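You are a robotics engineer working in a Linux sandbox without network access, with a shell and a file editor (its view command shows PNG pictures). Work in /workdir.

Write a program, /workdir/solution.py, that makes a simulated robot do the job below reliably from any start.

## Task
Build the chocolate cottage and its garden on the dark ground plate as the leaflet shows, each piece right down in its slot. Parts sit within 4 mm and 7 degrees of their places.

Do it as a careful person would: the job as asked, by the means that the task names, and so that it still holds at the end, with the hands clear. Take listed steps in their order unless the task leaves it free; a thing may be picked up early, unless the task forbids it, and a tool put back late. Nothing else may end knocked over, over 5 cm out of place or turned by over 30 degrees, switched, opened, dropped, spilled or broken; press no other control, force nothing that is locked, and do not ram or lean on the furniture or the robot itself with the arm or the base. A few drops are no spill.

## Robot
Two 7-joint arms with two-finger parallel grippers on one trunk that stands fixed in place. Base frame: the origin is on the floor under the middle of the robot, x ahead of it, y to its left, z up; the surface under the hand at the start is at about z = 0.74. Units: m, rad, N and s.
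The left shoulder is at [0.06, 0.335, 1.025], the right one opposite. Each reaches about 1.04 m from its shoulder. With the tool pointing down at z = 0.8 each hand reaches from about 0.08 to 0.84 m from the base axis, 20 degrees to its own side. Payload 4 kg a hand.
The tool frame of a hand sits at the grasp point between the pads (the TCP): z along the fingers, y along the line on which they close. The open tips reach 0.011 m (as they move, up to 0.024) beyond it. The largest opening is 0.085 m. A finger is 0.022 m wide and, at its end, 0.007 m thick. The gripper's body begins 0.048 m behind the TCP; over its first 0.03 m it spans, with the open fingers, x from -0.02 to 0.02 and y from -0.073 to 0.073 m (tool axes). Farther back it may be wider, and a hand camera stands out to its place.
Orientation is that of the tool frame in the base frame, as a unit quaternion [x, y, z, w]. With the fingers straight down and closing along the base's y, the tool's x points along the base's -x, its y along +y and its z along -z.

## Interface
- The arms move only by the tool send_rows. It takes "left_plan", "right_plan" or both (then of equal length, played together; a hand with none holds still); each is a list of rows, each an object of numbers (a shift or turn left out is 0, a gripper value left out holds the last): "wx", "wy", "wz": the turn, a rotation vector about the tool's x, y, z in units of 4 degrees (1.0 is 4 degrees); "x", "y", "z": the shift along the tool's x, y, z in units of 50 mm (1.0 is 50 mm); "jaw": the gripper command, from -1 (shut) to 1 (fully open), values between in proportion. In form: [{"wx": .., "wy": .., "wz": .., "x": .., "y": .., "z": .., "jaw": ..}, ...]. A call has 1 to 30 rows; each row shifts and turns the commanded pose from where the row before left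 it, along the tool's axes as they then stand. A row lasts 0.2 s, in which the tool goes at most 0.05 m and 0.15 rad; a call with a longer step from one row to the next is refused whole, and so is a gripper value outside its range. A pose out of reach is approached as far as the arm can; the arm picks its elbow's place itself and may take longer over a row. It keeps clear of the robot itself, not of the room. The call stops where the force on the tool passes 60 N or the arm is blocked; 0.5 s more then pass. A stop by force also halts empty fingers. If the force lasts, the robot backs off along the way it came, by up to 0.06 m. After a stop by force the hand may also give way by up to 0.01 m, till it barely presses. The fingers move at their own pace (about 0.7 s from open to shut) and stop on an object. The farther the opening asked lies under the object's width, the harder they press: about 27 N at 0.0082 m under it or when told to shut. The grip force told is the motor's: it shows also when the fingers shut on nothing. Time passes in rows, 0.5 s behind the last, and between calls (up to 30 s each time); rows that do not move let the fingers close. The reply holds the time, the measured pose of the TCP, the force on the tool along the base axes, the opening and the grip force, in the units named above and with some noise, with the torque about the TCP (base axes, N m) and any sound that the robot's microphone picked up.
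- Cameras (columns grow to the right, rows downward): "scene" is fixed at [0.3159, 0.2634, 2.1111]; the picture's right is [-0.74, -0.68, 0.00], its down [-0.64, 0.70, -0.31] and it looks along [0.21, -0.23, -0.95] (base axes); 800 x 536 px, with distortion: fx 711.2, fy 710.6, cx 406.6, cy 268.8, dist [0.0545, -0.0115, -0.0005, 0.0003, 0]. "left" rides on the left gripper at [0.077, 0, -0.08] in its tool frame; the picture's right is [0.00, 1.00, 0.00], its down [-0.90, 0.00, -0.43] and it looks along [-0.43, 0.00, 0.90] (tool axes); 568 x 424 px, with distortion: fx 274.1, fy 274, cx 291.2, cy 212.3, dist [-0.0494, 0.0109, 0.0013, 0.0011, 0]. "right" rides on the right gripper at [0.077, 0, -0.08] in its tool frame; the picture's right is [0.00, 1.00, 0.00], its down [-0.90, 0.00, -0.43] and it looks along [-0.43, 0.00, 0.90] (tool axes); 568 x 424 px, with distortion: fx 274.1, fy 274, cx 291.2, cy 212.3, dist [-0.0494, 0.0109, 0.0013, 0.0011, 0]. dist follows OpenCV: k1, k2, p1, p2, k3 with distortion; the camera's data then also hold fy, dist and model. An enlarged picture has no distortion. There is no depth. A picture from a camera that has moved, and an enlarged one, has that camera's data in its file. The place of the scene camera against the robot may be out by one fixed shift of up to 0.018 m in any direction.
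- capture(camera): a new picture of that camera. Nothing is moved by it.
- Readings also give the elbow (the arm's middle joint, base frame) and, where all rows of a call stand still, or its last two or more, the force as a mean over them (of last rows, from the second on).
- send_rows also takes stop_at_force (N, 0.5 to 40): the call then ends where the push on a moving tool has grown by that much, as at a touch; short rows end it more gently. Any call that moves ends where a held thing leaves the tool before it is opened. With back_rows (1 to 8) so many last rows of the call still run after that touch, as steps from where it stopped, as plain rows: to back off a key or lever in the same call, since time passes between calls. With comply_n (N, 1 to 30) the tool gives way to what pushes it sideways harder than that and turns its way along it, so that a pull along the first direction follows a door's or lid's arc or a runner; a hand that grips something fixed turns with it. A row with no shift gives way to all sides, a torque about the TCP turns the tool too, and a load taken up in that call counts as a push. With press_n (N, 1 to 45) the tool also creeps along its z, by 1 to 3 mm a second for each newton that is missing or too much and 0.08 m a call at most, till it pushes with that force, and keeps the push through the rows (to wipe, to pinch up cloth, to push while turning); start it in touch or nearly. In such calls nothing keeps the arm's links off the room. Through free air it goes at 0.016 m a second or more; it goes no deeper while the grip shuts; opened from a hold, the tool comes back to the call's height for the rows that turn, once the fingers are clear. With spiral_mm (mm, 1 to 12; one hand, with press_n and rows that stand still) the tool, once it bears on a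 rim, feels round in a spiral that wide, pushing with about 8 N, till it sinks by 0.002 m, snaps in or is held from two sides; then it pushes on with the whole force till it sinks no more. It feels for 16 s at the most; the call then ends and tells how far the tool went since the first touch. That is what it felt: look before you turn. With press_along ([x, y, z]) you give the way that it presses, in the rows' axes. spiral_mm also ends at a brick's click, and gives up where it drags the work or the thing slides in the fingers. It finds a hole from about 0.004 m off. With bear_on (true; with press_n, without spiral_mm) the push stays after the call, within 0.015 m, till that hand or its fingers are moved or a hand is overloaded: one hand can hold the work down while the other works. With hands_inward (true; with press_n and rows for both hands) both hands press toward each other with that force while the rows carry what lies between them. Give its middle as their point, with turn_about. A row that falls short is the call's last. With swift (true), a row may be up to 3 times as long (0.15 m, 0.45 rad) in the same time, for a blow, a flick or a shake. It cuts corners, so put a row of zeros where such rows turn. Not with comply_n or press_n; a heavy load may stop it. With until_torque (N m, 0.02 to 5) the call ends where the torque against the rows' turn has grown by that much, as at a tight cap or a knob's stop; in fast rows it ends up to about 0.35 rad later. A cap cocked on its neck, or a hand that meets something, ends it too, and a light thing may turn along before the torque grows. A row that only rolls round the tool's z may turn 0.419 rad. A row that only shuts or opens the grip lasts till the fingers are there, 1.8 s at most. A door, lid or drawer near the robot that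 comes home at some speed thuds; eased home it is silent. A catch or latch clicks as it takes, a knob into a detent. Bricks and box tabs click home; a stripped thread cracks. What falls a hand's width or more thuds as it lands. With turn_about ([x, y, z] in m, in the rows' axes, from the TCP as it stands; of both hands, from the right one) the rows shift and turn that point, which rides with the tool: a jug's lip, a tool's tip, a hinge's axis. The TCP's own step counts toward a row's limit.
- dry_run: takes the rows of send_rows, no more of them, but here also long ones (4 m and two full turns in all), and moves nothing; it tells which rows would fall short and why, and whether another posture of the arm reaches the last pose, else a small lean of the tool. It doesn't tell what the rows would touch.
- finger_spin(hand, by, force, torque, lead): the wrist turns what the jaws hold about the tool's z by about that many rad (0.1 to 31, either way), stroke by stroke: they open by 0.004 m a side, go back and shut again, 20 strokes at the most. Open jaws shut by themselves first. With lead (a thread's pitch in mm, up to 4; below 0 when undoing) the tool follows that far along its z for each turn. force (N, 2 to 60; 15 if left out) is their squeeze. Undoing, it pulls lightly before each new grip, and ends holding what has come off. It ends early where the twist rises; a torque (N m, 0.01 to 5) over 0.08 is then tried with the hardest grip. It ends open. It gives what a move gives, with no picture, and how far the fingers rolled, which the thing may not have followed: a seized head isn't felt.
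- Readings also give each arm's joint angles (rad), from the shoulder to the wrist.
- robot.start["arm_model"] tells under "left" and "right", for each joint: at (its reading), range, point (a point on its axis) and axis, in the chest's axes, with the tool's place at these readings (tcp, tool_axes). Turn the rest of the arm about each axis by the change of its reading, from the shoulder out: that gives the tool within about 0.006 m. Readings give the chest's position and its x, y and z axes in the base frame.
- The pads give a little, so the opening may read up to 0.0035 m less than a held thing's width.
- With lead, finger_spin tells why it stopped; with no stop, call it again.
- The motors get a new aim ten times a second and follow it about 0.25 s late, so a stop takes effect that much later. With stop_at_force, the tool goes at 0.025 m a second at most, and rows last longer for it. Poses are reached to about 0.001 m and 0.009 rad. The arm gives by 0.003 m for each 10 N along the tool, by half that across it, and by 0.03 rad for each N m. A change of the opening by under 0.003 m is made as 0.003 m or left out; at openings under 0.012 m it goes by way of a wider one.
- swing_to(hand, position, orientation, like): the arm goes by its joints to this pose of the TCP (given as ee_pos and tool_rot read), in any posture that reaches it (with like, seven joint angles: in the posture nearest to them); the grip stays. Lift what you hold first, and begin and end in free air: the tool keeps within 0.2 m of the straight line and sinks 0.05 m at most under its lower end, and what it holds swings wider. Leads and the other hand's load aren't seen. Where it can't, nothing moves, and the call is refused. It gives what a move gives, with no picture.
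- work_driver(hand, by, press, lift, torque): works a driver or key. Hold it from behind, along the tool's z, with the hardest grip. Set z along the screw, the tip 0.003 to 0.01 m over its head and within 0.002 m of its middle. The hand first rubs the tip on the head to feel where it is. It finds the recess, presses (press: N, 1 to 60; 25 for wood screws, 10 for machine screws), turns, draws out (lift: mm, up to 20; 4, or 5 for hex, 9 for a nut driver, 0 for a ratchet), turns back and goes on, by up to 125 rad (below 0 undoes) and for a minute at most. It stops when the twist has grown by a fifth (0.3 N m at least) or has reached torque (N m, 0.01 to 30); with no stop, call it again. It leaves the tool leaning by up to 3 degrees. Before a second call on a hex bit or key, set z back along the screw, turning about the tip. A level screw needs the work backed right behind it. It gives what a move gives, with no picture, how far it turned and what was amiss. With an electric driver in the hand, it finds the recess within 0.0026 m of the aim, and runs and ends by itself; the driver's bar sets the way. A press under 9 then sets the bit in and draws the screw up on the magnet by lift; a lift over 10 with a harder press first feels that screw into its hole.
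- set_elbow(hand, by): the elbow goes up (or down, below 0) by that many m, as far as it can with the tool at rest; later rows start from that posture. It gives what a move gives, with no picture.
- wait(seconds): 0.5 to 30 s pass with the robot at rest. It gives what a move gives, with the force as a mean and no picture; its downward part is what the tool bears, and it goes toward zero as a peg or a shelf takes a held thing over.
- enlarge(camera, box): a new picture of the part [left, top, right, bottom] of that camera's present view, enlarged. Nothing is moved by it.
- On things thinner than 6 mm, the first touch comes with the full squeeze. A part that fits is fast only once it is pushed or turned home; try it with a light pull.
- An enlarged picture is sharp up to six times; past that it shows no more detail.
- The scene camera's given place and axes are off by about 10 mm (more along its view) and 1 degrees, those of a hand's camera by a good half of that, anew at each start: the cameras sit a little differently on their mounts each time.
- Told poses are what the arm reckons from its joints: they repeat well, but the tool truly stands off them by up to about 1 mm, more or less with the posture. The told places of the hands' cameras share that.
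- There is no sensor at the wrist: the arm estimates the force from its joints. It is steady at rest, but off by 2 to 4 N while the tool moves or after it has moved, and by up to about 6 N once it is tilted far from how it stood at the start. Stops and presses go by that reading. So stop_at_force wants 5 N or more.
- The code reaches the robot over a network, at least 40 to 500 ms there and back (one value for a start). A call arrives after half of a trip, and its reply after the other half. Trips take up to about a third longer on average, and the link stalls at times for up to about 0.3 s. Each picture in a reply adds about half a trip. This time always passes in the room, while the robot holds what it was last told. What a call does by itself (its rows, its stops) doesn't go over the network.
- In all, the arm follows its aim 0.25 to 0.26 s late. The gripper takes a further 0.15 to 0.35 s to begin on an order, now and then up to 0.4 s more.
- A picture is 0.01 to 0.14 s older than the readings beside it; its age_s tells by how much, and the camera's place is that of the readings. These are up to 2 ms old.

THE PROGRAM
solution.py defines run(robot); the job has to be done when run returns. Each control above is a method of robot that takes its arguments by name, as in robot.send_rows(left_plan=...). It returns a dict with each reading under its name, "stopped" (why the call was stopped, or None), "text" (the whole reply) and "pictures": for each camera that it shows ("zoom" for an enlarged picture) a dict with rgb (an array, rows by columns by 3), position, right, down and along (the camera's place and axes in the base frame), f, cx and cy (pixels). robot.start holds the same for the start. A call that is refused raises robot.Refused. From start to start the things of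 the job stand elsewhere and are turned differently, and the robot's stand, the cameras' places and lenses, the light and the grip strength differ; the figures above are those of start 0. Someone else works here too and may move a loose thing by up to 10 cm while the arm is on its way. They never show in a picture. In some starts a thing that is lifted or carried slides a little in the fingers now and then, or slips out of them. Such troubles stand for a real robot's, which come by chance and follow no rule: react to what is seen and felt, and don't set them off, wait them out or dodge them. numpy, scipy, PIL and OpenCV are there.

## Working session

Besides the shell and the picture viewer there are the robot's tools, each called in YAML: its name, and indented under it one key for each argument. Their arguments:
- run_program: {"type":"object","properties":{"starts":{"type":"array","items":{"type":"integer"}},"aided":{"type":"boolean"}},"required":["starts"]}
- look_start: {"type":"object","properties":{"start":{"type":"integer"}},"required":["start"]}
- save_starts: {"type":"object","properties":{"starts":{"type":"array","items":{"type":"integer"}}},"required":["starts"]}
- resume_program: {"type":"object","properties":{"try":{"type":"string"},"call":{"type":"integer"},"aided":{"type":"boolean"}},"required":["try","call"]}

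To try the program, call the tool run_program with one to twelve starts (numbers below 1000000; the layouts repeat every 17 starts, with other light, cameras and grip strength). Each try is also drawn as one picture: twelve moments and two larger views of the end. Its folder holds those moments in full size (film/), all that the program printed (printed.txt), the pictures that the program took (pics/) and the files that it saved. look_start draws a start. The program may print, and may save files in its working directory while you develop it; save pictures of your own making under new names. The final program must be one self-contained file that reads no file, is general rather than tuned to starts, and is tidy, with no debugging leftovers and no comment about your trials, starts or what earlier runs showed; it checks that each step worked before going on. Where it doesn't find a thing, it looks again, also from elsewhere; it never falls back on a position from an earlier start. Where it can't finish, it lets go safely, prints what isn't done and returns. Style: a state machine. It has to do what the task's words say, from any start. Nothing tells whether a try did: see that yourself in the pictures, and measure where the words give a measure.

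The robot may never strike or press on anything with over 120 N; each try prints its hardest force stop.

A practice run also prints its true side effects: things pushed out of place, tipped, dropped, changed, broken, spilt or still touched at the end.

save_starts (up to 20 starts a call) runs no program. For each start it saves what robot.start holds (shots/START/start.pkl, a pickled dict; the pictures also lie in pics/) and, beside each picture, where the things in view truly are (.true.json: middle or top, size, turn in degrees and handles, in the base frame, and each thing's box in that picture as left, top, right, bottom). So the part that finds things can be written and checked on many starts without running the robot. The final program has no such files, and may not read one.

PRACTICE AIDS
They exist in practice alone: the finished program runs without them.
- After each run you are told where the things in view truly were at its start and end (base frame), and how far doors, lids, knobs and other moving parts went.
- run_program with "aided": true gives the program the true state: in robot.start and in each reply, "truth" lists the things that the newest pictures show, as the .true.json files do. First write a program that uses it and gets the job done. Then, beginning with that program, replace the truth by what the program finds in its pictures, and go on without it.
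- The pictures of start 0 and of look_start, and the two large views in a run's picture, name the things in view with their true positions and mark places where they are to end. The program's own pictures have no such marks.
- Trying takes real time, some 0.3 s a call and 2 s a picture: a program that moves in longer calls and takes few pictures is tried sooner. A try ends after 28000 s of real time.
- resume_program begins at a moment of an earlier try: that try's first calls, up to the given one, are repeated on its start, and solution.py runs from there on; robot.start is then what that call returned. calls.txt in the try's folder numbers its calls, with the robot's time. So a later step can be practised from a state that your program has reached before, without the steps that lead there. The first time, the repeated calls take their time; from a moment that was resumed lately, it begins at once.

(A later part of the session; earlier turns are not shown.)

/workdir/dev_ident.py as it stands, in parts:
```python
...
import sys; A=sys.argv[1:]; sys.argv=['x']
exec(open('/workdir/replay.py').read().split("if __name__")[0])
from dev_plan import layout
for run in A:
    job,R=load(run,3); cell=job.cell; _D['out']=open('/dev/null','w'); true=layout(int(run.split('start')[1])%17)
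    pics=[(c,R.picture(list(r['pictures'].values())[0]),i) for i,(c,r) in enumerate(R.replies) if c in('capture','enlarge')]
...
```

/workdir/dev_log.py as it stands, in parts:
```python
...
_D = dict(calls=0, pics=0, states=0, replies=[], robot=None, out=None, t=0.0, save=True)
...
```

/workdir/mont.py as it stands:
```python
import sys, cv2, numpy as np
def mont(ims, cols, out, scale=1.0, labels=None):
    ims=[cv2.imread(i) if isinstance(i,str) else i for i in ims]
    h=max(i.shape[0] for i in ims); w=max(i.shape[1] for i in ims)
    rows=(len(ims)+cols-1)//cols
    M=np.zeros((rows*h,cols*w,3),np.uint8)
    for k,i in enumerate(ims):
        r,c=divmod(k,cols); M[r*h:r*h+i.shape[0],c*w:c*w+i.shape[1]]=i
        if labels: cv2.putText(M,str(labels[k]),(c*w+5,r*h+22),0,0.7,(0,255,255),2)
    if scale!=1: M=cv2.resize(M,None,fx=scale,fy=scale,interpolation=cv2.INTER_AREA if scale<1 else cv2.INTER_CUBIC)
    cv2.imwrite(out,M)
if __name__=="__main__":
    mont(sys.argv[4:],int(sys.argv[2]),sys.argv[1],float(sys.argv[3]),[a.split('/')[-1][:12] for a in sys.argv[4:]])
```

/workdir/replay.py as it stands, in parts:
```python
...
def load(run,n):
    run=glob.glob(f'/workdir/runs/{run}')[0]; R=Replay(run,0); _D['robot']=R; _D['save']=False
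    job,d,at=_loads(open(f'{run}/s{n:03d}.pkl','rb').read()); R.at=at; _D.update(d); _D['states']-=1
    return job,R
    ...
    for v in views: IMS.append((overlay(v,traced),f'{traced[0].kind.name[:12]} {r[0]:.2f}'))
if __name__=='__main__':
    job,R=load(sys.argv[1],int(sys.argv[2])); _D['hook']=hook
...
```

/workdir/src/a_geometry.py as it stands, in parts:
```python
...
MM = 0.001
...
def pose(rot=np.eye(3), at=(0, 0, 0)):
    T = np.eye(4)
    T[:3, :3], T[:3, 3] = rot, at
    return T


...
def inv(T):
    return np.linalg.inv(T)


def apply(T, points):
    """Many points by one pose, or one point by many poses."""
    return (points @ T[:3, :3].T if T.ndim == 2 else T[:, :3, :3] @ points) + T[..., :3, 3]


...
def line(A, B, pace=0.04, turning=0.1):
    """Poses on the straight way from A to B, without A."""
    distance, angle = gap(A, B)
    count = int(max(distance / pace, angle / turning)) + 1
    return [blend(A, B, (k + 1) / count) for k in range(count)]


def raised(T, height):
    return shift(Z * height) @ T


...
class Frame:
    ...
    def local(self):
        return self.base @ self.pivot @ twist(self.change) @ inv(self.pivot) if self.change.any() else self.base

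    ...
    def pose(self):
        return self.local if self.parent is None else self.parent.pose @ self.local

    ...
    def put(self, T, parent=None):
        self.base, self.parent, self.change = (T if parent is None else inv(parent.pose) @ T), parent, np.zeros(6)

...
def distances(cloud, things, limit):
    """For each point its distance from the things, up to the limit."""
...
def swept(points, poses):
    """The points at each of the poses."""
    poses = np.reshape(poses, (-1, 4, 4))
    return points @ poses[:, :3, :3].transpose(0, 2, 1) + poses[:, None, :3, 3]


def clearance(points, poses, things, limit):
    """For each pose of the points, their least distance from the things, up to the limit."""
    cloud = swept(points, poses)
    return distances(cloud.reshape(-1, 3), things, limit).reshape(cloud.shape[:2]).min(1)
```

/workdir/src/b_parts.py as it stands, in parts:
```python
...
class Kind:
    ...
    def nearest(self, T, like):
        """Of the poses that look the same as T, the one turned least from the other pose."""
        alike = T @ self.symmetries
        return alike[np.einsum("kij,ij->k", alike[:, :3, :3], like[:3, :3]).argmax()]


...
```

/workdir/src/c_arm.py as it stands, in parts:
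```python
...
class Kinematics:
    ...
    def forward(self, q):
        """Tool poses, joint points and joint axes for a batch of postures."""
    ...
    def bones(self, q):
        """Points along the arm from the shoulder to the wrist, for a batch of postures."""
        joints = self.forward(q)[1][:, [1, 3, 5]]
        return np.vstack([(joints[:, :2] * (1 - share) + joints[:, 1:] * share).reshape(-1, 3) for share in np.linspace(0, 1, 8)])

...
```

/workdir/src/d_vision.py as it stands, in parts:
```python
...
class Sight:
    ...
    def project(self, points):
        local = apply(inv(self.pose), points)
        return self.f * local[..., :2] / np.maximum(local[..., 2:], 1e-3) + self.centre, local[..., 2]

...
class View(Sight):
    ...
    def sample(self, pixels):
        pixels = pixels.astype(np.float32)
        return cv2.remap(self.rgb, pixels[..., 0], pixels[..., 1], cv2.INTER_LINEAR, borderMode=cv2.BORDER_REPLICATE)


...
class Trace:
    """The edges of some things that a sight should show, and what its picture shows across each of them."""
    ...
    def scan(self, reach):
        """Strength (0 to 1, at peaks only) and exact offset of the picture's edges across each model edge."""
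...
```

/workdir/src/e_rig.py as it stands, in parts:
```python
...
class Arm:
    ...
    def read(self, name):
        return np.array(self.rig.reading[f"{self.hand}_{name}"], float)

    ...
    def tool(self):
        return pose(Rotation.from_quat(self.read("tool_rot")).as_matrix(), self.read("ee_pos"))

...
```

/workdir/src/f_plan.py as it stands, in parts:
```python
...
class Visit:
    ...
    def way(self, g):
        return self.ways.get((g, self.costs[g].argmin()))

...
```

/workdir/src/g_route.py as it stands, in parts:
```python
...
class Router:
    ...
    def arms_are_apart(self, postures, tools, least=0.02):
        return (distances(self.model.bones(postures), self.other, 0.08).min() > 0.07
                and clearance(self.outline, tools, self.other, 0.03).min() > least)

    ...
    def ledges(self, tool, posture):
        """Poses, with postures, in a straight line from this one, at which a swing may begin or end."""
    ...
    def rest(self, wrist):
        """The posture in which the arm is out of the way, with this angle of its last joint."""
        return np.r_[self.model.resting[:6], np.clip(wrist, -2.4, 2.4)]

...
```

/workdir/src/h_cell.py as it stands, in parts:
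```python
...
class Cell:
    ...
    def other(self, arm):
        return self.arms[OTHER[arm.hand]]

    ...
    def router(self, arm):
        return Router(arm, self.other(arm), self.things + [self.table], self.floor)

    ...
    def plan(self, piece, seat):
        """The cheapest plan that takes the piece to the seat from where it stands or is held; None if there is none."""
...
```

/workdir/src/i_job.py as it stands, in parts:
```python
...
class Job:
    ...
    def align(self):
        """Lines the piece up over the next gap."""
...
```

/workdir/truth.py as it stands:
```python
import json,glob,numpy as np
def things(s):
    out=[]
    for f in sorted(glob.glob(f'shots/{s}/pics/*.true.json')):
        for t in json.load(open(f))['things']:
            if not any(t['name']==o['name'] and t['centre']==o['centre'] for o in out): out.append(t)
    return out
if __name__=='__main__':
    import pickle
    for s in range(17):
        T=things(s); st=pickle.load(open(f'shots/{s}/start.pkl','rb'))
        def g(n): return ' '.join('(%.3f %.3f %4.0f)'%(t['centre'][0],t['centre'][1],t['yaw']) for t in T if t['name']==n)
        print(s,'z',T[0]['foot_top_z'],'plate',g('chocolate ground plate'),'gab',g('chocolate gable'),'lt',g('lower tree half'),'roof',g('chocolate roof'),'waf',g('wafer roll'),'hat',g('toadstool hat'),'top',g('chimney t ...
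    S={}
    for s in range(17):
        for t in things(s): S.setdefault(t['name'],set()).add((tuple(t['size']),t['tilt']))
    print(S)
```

View /workdir/v/o0.png

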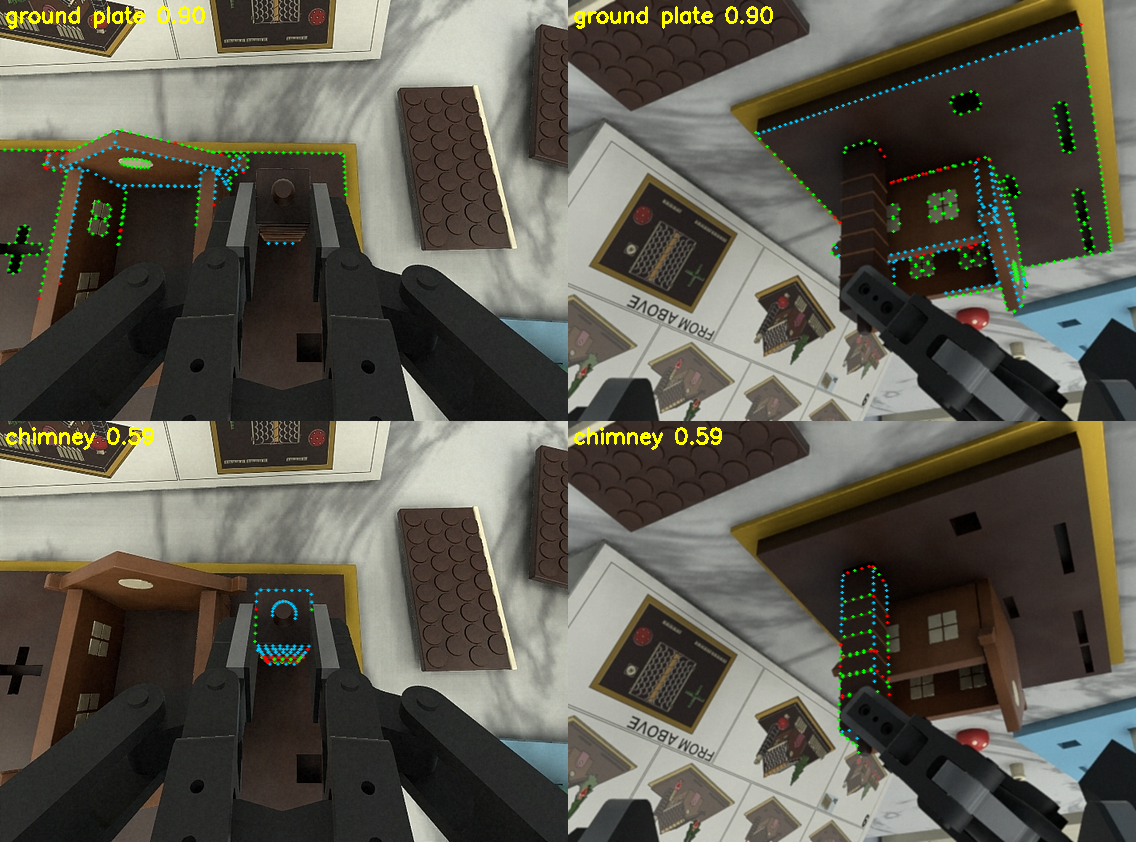

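```bash
cd /workdir; grep -B3 -A12 "== 4[12] " runs/012_start1/log.txt | cut -c1-170 | tail -32; sed -n '/== 20 PICK/,/== 23/p' runs/012_start3/log.txt | cut -c1-170
```

```text
   193 send_ l n1 jaw [659.7 209.7 840.3] F [ 0. -0. -1.] open 19.7 30.6 t 396  
   194 send_ l n3  [660.2 210.2 854.7] F [-1. -0. -2.] open 19.7 30.6 t 398  
   195 send_ l n2  [659.8 209.  911.7] F [ 0. -0. -2.] open 19.7 30.9 t 399  
== 41 CARRY [chimney] call 195 t 399 cpu 37
   196 send_ l n5  [ 610.4  219.2 1026.5] F [-0. -1. -2.] open 19.7 31.2 t 401  
   197 swing l n0  [767.6 -67.8 975.9] F [-0.  0. -0.] open 19.7 30.5 t 407  dq 0.03
   198 send_ l n1  [768.5 -66.8 961.4] F [-1.  0. -1.] open 19.7 31.1 t 408  
      agree ground plate 0.82 n364 pic72 [-0.3 -0.2 -1.   0.   0.  -0. ] [ 0.2 -0.  -0.3 -0.   0.   0. ]
      agree chimney 0.71 n184 pic72
    MEASURE h 112.1 stray 1.63 off [ -1.47  -0.47 112.12  -0.48  -0.19   0.42] inhand [-2.74  0.12  4.38  0.52 -0.31  0.17] plate [705.96 -30.6  -64.44]
== 42 ALIGN [chimney] call 200 t 408 cpu 38
   201 send_ l n1  [768.  -65.4 960.4] F [-1.  0. -1.] open 19.7 31.0 t 410  
   202 send_ l n25  [767.6 -66.1 861. ] F [ 1. -1. -1.] open 19.7 31.1 t 416  
   203 send_ l n1  [768.5 -65.7 861.4] F [-0.  0. -1.] open 19.7 31.1 t 417  
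   204 send_ l n1  [767.8 -66.6 860.6] F [-0.  0. -1.] open 19.7 31.3 t 418  
      agree ground plate 0.90 n347 pic74 [-0.1 -0.3 -0.8  0.   0.  -0. ] [ 0.1 -0.  -0.1 -0.   0.   0. ]
      agree chimney 0.71 n129 pic74
    MEASURE h 15.1 stray 1.84 off [-0.72 -1.5  15.12 -0.45  0.58  0.8 ] inhand [-2.08 -0.58  1.59  0.77  0.21  0.04] plate [705.93 -30.53 -64.51]
   207 send_ l n2  [767.7 -65.9 856.7] F [ 1.  0. -1.] open 19.7 30.5 t 420  
      agree ground plate 0.91 n337 pic76 [-0.2 -0.3 -0.9  0.   0.  -0. ] [ 0.2  0.  -0.1 -0.   0.   0. ]
      agree chimney 0.62 n139 pic76
      agree chimney 0.61 n140 pic76
      agree chimney 0.61 n143 pic76
== 20 PICK [right wall] call 115 t 232 cpu 21
   116 send_ r n1 jaw [538.5 291.  930. ] F [ 1. -1. -1.] open 20.4 0.1 t 235  
   117 send_ r n2  [536.7 321.5 898.5] F [ 2. -3. -3.] open 20.4 0.1 t 236  
   118 send_ r n21  [536.7 321.1 814.8] F [ 1. -0. -2.] open 20.4 0.0 t 241  
   119 send_ r n1 jaw [536.8 321.1 815.1] F [ 2. -0. -2.] open 8.0 25.8 t 243  
   120 send_ r n3  [536.1 321.5 829.6] F [ 2.  2. -7.] open 8.0 25.7 t 244  
   121 send_ r n3  [537.  320.7 897.7] F [ 3. -0. -4.] open 8.0 26.3 t 245  
== 21 CARRY [right wall] call 121 t 245 cpu 21
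  SETBACK the right arm finds no free way
== 22 RECOVER [right wall] call 121 t 245 cpu 22
   122 send_ r n3  [537.3 321.3 922. ] F [ 1.  0. -3.] open 8.0 26.4 t 247  
== 23 CHOOSE [right wall] call 122 t 247 cpu 22
```

```bash
cd /workdir; cat > crop.py <<'E'
"""crop.py RUN STATE: big crops round the piece in each fitted view of that state, plain and with the model"""
import sys; A=sys.argv[1:]; sys.argv=['x']
exec(open('/workdir/replay.py').read().split("if __name__")[0])
job,R=load(A[0],int(A[1])); out=[]; seen=set()
def hk(views,traced,r):
    if len(traced)>1 or not traced[0].kind.pinches: return
    for v in views:
        if id(v) in seen and len(A)<4: continue
        seen.add(id(v)); keep.append(v)
        p=v.project(traced[0].corners)[0]; c=(p.min(0)+p.max(0))/2; h=max(np.ptp(p,axis=0).max()/2*1.15,30); k=190/h
        M=np.array([[k,0,190-k*c[0]],[0,k,190-k*c[1]]]); im=cv2.warpAffine(v.rgb,M,(380,380),flags=cv2.INTER_CUBIC)
        im=(255*np.clip(im/230,0,1)**0.6).astype(np.uint8)[...,::-1].copy(); o=im.copy(); tr=Trace(v,traced)
        if len(tr.points):
            s,of=tr.scan(5); ok=(s*(np.abs(of)<(1.2+0.35*tr.per_mm)[:,None])).max(1)>0.3
            for q,g,m in zip(tr.pixels,ok,tr.marked): cv2.circle(o,tuple(np.rint((M@np.r_[q,1])*8).astype(int)),10,((0,255,0) if g else (0,0,255)) if m else ((255,200,0) if g else (255,0,255)),-1,cv2.LINE_AA,3)
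        out.extend([im,o])
keep=[]; _D['hook']=hk
try:
    for _ in range(int(A[2]) if len(A)>2 else 1): job.state=getattr(job,job.state.name.lower())()
except (Setback,IndexError) as e: print('ENDED',repr(e))
mont(out[:12],4,'/workdir/v/m.png')
E
python3 crop.py 012_start1 41 2 | grep -E "agree c|MEAS" | cut -c1-150
```

```text
      agree chimney 0.71 n184 pic72
    MEASURE h 112.1 stray 1.63 off [ -1.47  -0.47 112.12  -0.48  -0.19   0.42] inhand [-2.74  0.12  4.38  0.52 -0.31  0.17] plate [705.96 -30.6  -64.4
      agree chimney 0.71 n129 pic74
    MEASURE h 15.1 stray 1.84 off [-0.72 -1.5  15.12 -0.45  0.58  0.8 ] inhand [-2.08 -0.58  1.59  0.77  0.21  0.04] plate [705.93 -30.53 -64.51]
      agree chimney 0.62 n139 pic76
      agree chimney 0.61 n140 pic76
      agree chimney 0.61 n143 pic76
```

View /workdir/v/m.png

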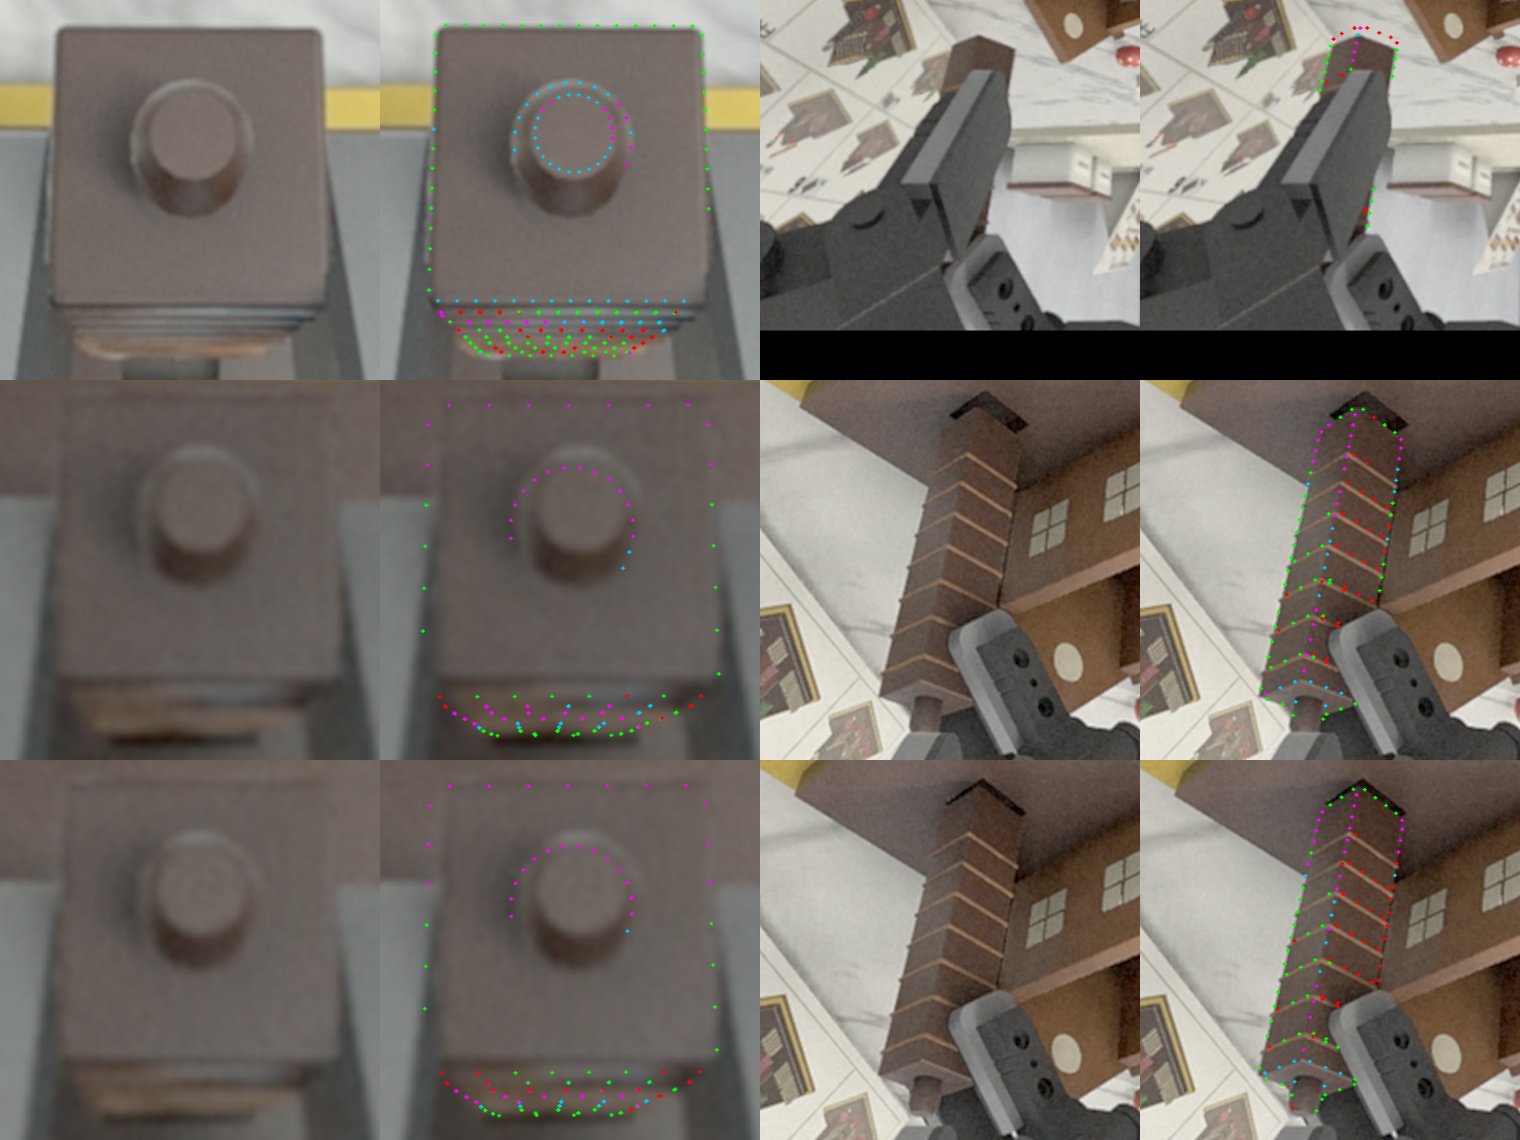

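```bash
cd /workdir; cat > /tmp/t4.py <<'E'
import sys; sys.argv=['x']
exec(open('/workdir/replay.py').read().split("if __name__")[0])
ims=[]
for run,st in (('012_start1',42),('012_start0',43)):
    job,R=load(run,st); V=[]; _D['out']=open('/dev/null','w')
    job0,_=load(run,st-1); local=job0.plan.piece.local; job,R=load(run,st)
    def hk(views,traced,r):
        if len(traced)>1 and not V: V.extend([views[1],views[0].station.local@local, views[1].station.local])
    _D['hook']=hk
    try: job.align()
    except Exception as e: pass
    v,T,S=V; v.station.put(S); eye=apply(inv(T),v.pose[:3,3])
    for n,t in ((X,Y),(-X,Y),(Y,X),(-Y,X)):
        if eye@n<0.03: continue
        k=8; a,z=np.meshgrid(np.arange(-16*k,16*k)/k,np.arange(115*k,-8*k,-1)/k)
        P=(n*10+a[...,None]*t+z[...,None]*Z)*MM
        im=v.sample(v.project(apply(T,P.reshape(-1,3)))[0].reshape(*a.shape,2))
        prof=(im[...,0]-im[...,2])[:,10*k:22*k].mean(1); prof=gaussian_filter1d(prof,3)
        from scipy.signal import find_peaks
        print(run,n,np.round(z[find_peaks(prof,prominence=4)[0],0][::-1],1))
        im=(255*np.clip(im/200,0,1)**0.6).astype(np.uint8)[...,::-1].copy()
        for zz in range(0,115,10): cv2.line(im,(0,(115-zz)*k),(14,(115-zz)*k),(0,255,255)); cv2.putText(im,str(zz),(14,(115-zz)*k+4),0,0.4,(0,255,255))
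        for aa in (-10,10): im[::6,(aa+16)*k]=(0,0,255)
        ims.append(im)
mont(ims,4,'/workdir/v/m.png')
E
python3 /tmp/t4.py; python3 -c "
from truth import things
print([t for t in things(1) if 'chimney' in t['name']])"
```

```text
012_start1 [-1. -0. -0.] [20.  31.9 43.9 55.9 67.9 79.9 92. ]
012_start1 [0. 1. 0.] [ 21.9  33.8  45.5  57.4  69.1  93.2 101.2]
012_start0 [1. 0. 0.] [26.6 37.9 49.6 61.2 72.5]
012_start0 [0. 1. 0.] [21.9 33.9 45.8 57.8 69.8]
[{'name': 'chocolate chimney', 'centre': [0.678, 0.21, 0.799], 'size': [0.02, 0.02, 0.111], 'yaw': -93.0, 'tilt': 0, 'foot_top_z': [0.744, 0.855], 'box': [294, 252, 312, 309]}]
```

View /workdir/v/m.png

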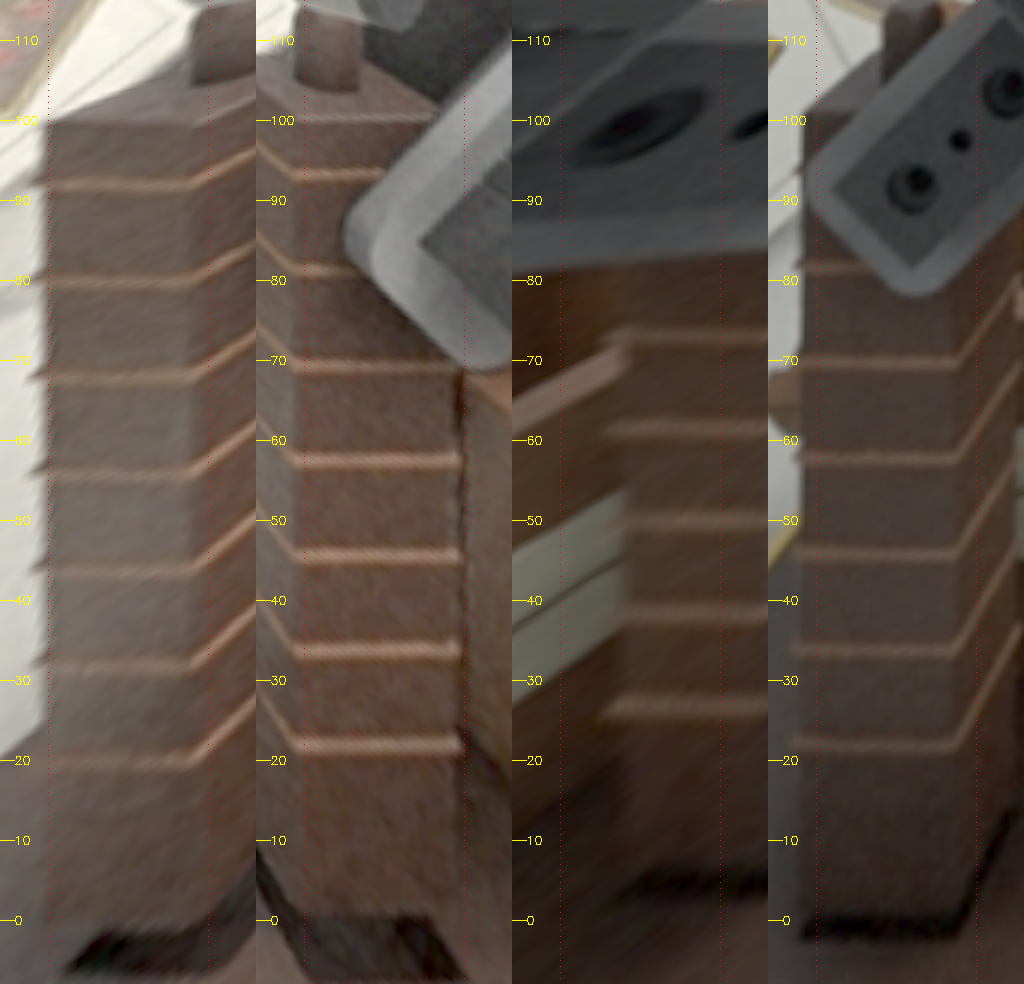

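```bash
cd /workdir; cat > /tmp/t5.py <<'E'
import sys; sys.argv=['x']
exec(open('/workdir/replay.py').read().split("if __name__")[0])
job,R=load('012_start3',21); cell=job.cell; p=job.plan; arm=p.placer; way=p.place
part=p.piece.kind.nearest(job.seat,way.part); goal=raised(part@inv(p.piece.local),way.rise); r=cell.router(arm)
print('apart',r.arms_are_apart(way.posture,[goal]),arm.joints,way.posture, cell.other(arm).tool[:3,3], goal[:3,3])
A=r.ledges(arm.tool,arm.joints); B=r.ledges(goal,way.posture); print(len(A),len(B))
def why(self,a,b):
        postures = np.linspace(a, b, 3 + int(np.abs(b - a).max() / 0.07))
        tools = self.model.forward(postures)[0]
        places, cloud = tools[:, :3, 3], swept(self.outline, tools)
        sinks = min(places[0, 2], places[-1, 2]) - places[:, 2].min()
        strays = cdist(places, np.linspace(places[0], places[-1], 20)).min(1).max()
        bulges = cloud[..., 0].max() - max(cloud[[0, -1], :, 0].max(), 0.8)
        return np.array([sinks,strays,bulges,cloud[..., 2].min()-self.floor,cloud[..., 0].min(),distances(self.model.bones(postures), self.other, 0.08).min(),clearance(self.outline, tools, self.other, 0.03).min()])*1000
for (o,a) in A:
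    print('rest',why(r,a,r.rest(a[6])))
    for (k,b) in B: print(o[:3,3],k[:3,3],why(r,a,b))
E
python3 /tmp/t5.py
```

```text
apart False [ 0.45  1.18 -0.81  0.89  0.14  0.72  0.92] [-0.04  0.9  -0.83  1.43  1.56  0.66 -1.29] [ 0.71 -0.04  0.94] [ 0.77 -0.08  0.94]
4 5
rest [   0.    119.57 -136.76   -0.02  332.06   46.52  -18.22]
[0.54 0.32 0.95] [ 0.77 -0.08  0.95] [ 41.91  47.12   0.   -44.41 473.7   46.52 -30.12]
[0.54 0.32 0.95] [ 0.73 -0.1   0.95] [ 41.06  48.22 -43.48 -43.55 473.7   46.52 -38.68]
[0.54 0.32 0.95] [ 0.73 -0.1   1.  ] [ 14.33  43.46 -43.51 -16.69 473.7   46.52 -41.23]
[0.54 0.32 0.95] [ 0.65 -0.13  0.97] [  23.25   51.47 -108.77  -25.69  433.18   46.52  -27.29]
[0.54 0.32 0.95] [ 0.67 -0.12  1.06] [  0.    38.66 -99.64  -0.02 452.01  46.52 -43.91]
rest [   0.     96.92 -175.86    0.02  332.04   80.      6.59]
[0.51 0.28 0.95] [ 0.77 -0.08  0.95] [ 42.84  44.68   0.   -45.34 444.24  80.   -29.78]
[0.51 0.28 0.95] [ 0.73 -0.1   0.95] [ 43.89  46.08 -43.48 -46.39 444.24  80.   -26.64]
[0.51 0.28 0.95] [ 0.73 -0.1   1.  ] [ 16.48  41.25 -43.51 -18.8  444.24  80.   -33.76]
[0.51 0.28 0.95] [ 0.65 -0.13  0.97] [  28.51   44.34 -118.85  -30.92  433.18   80.     -9.82]
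[0.51 0.28 0.95] [ 0.67 -0.12  1.06] [   0.     31.53 -100.02    0.02  444.24   80.    -20.92]
rest [   0.     96.65 -175.38   50.    331.96   80.    -24.02]
[0.51 0.28 1.  ] [ 0.77 -0.08  0.95] [ 21.21  45.22   0.   -23.44 444.28  80.   -39.68]
[0.51 0.28 1.  ] [ 0.73 -0.1   0.95] [ 21.6   46.31 -43.48 -23.78 444.28  80.   -27.51]
[0.51 0.28 1.  ] [ 0.73 -0.1   1.  ] [ 39.53  43.19 -43.51   8.05 444.28  80.   -39.55]
[0.51 0.28 1.  ] [ 0.65 -0.13  0.97] [  23.4    47.47 -117.34   -5.66  433.18   80.    -18.76]
[0.51 0.28 1.  ] [ 0.67 -0.12  1.06] [   4.05   35.61 -100.02   44.14  444.28   80.    -21.88]
rest [   0.     72.71 -228.75   20.    332.04   80.     30.  ]
[0.46 0.22 0.97] [ 0.77 -0.08  0.95] [ 33.84  44.74   0.   -36.32 397.16  80.   -26.85]
[0.46 0.22 0.97] [ 0.73 -0.1   0.95] [ 37.43  47.69 -43.48 -39.9  397.16  80.   -18.84]
[0.46 0.22 0.97] [ 0.73 -0.1   1.  ] [ 27.82  43.1  -43.51 -10.23 397.16  80.   -18.79]
[0.46 0.22 0.97] [ 0.65 -0.13  0.97] [  45.27   46.26 -118.85  -27.79  397.16   80.      7.54]
[0.46 0.22 0.97] [ 0.67 -0.12  1.06] [   0.91   33.85 -100.02   17.81  397.16   80.     -9.91]
```

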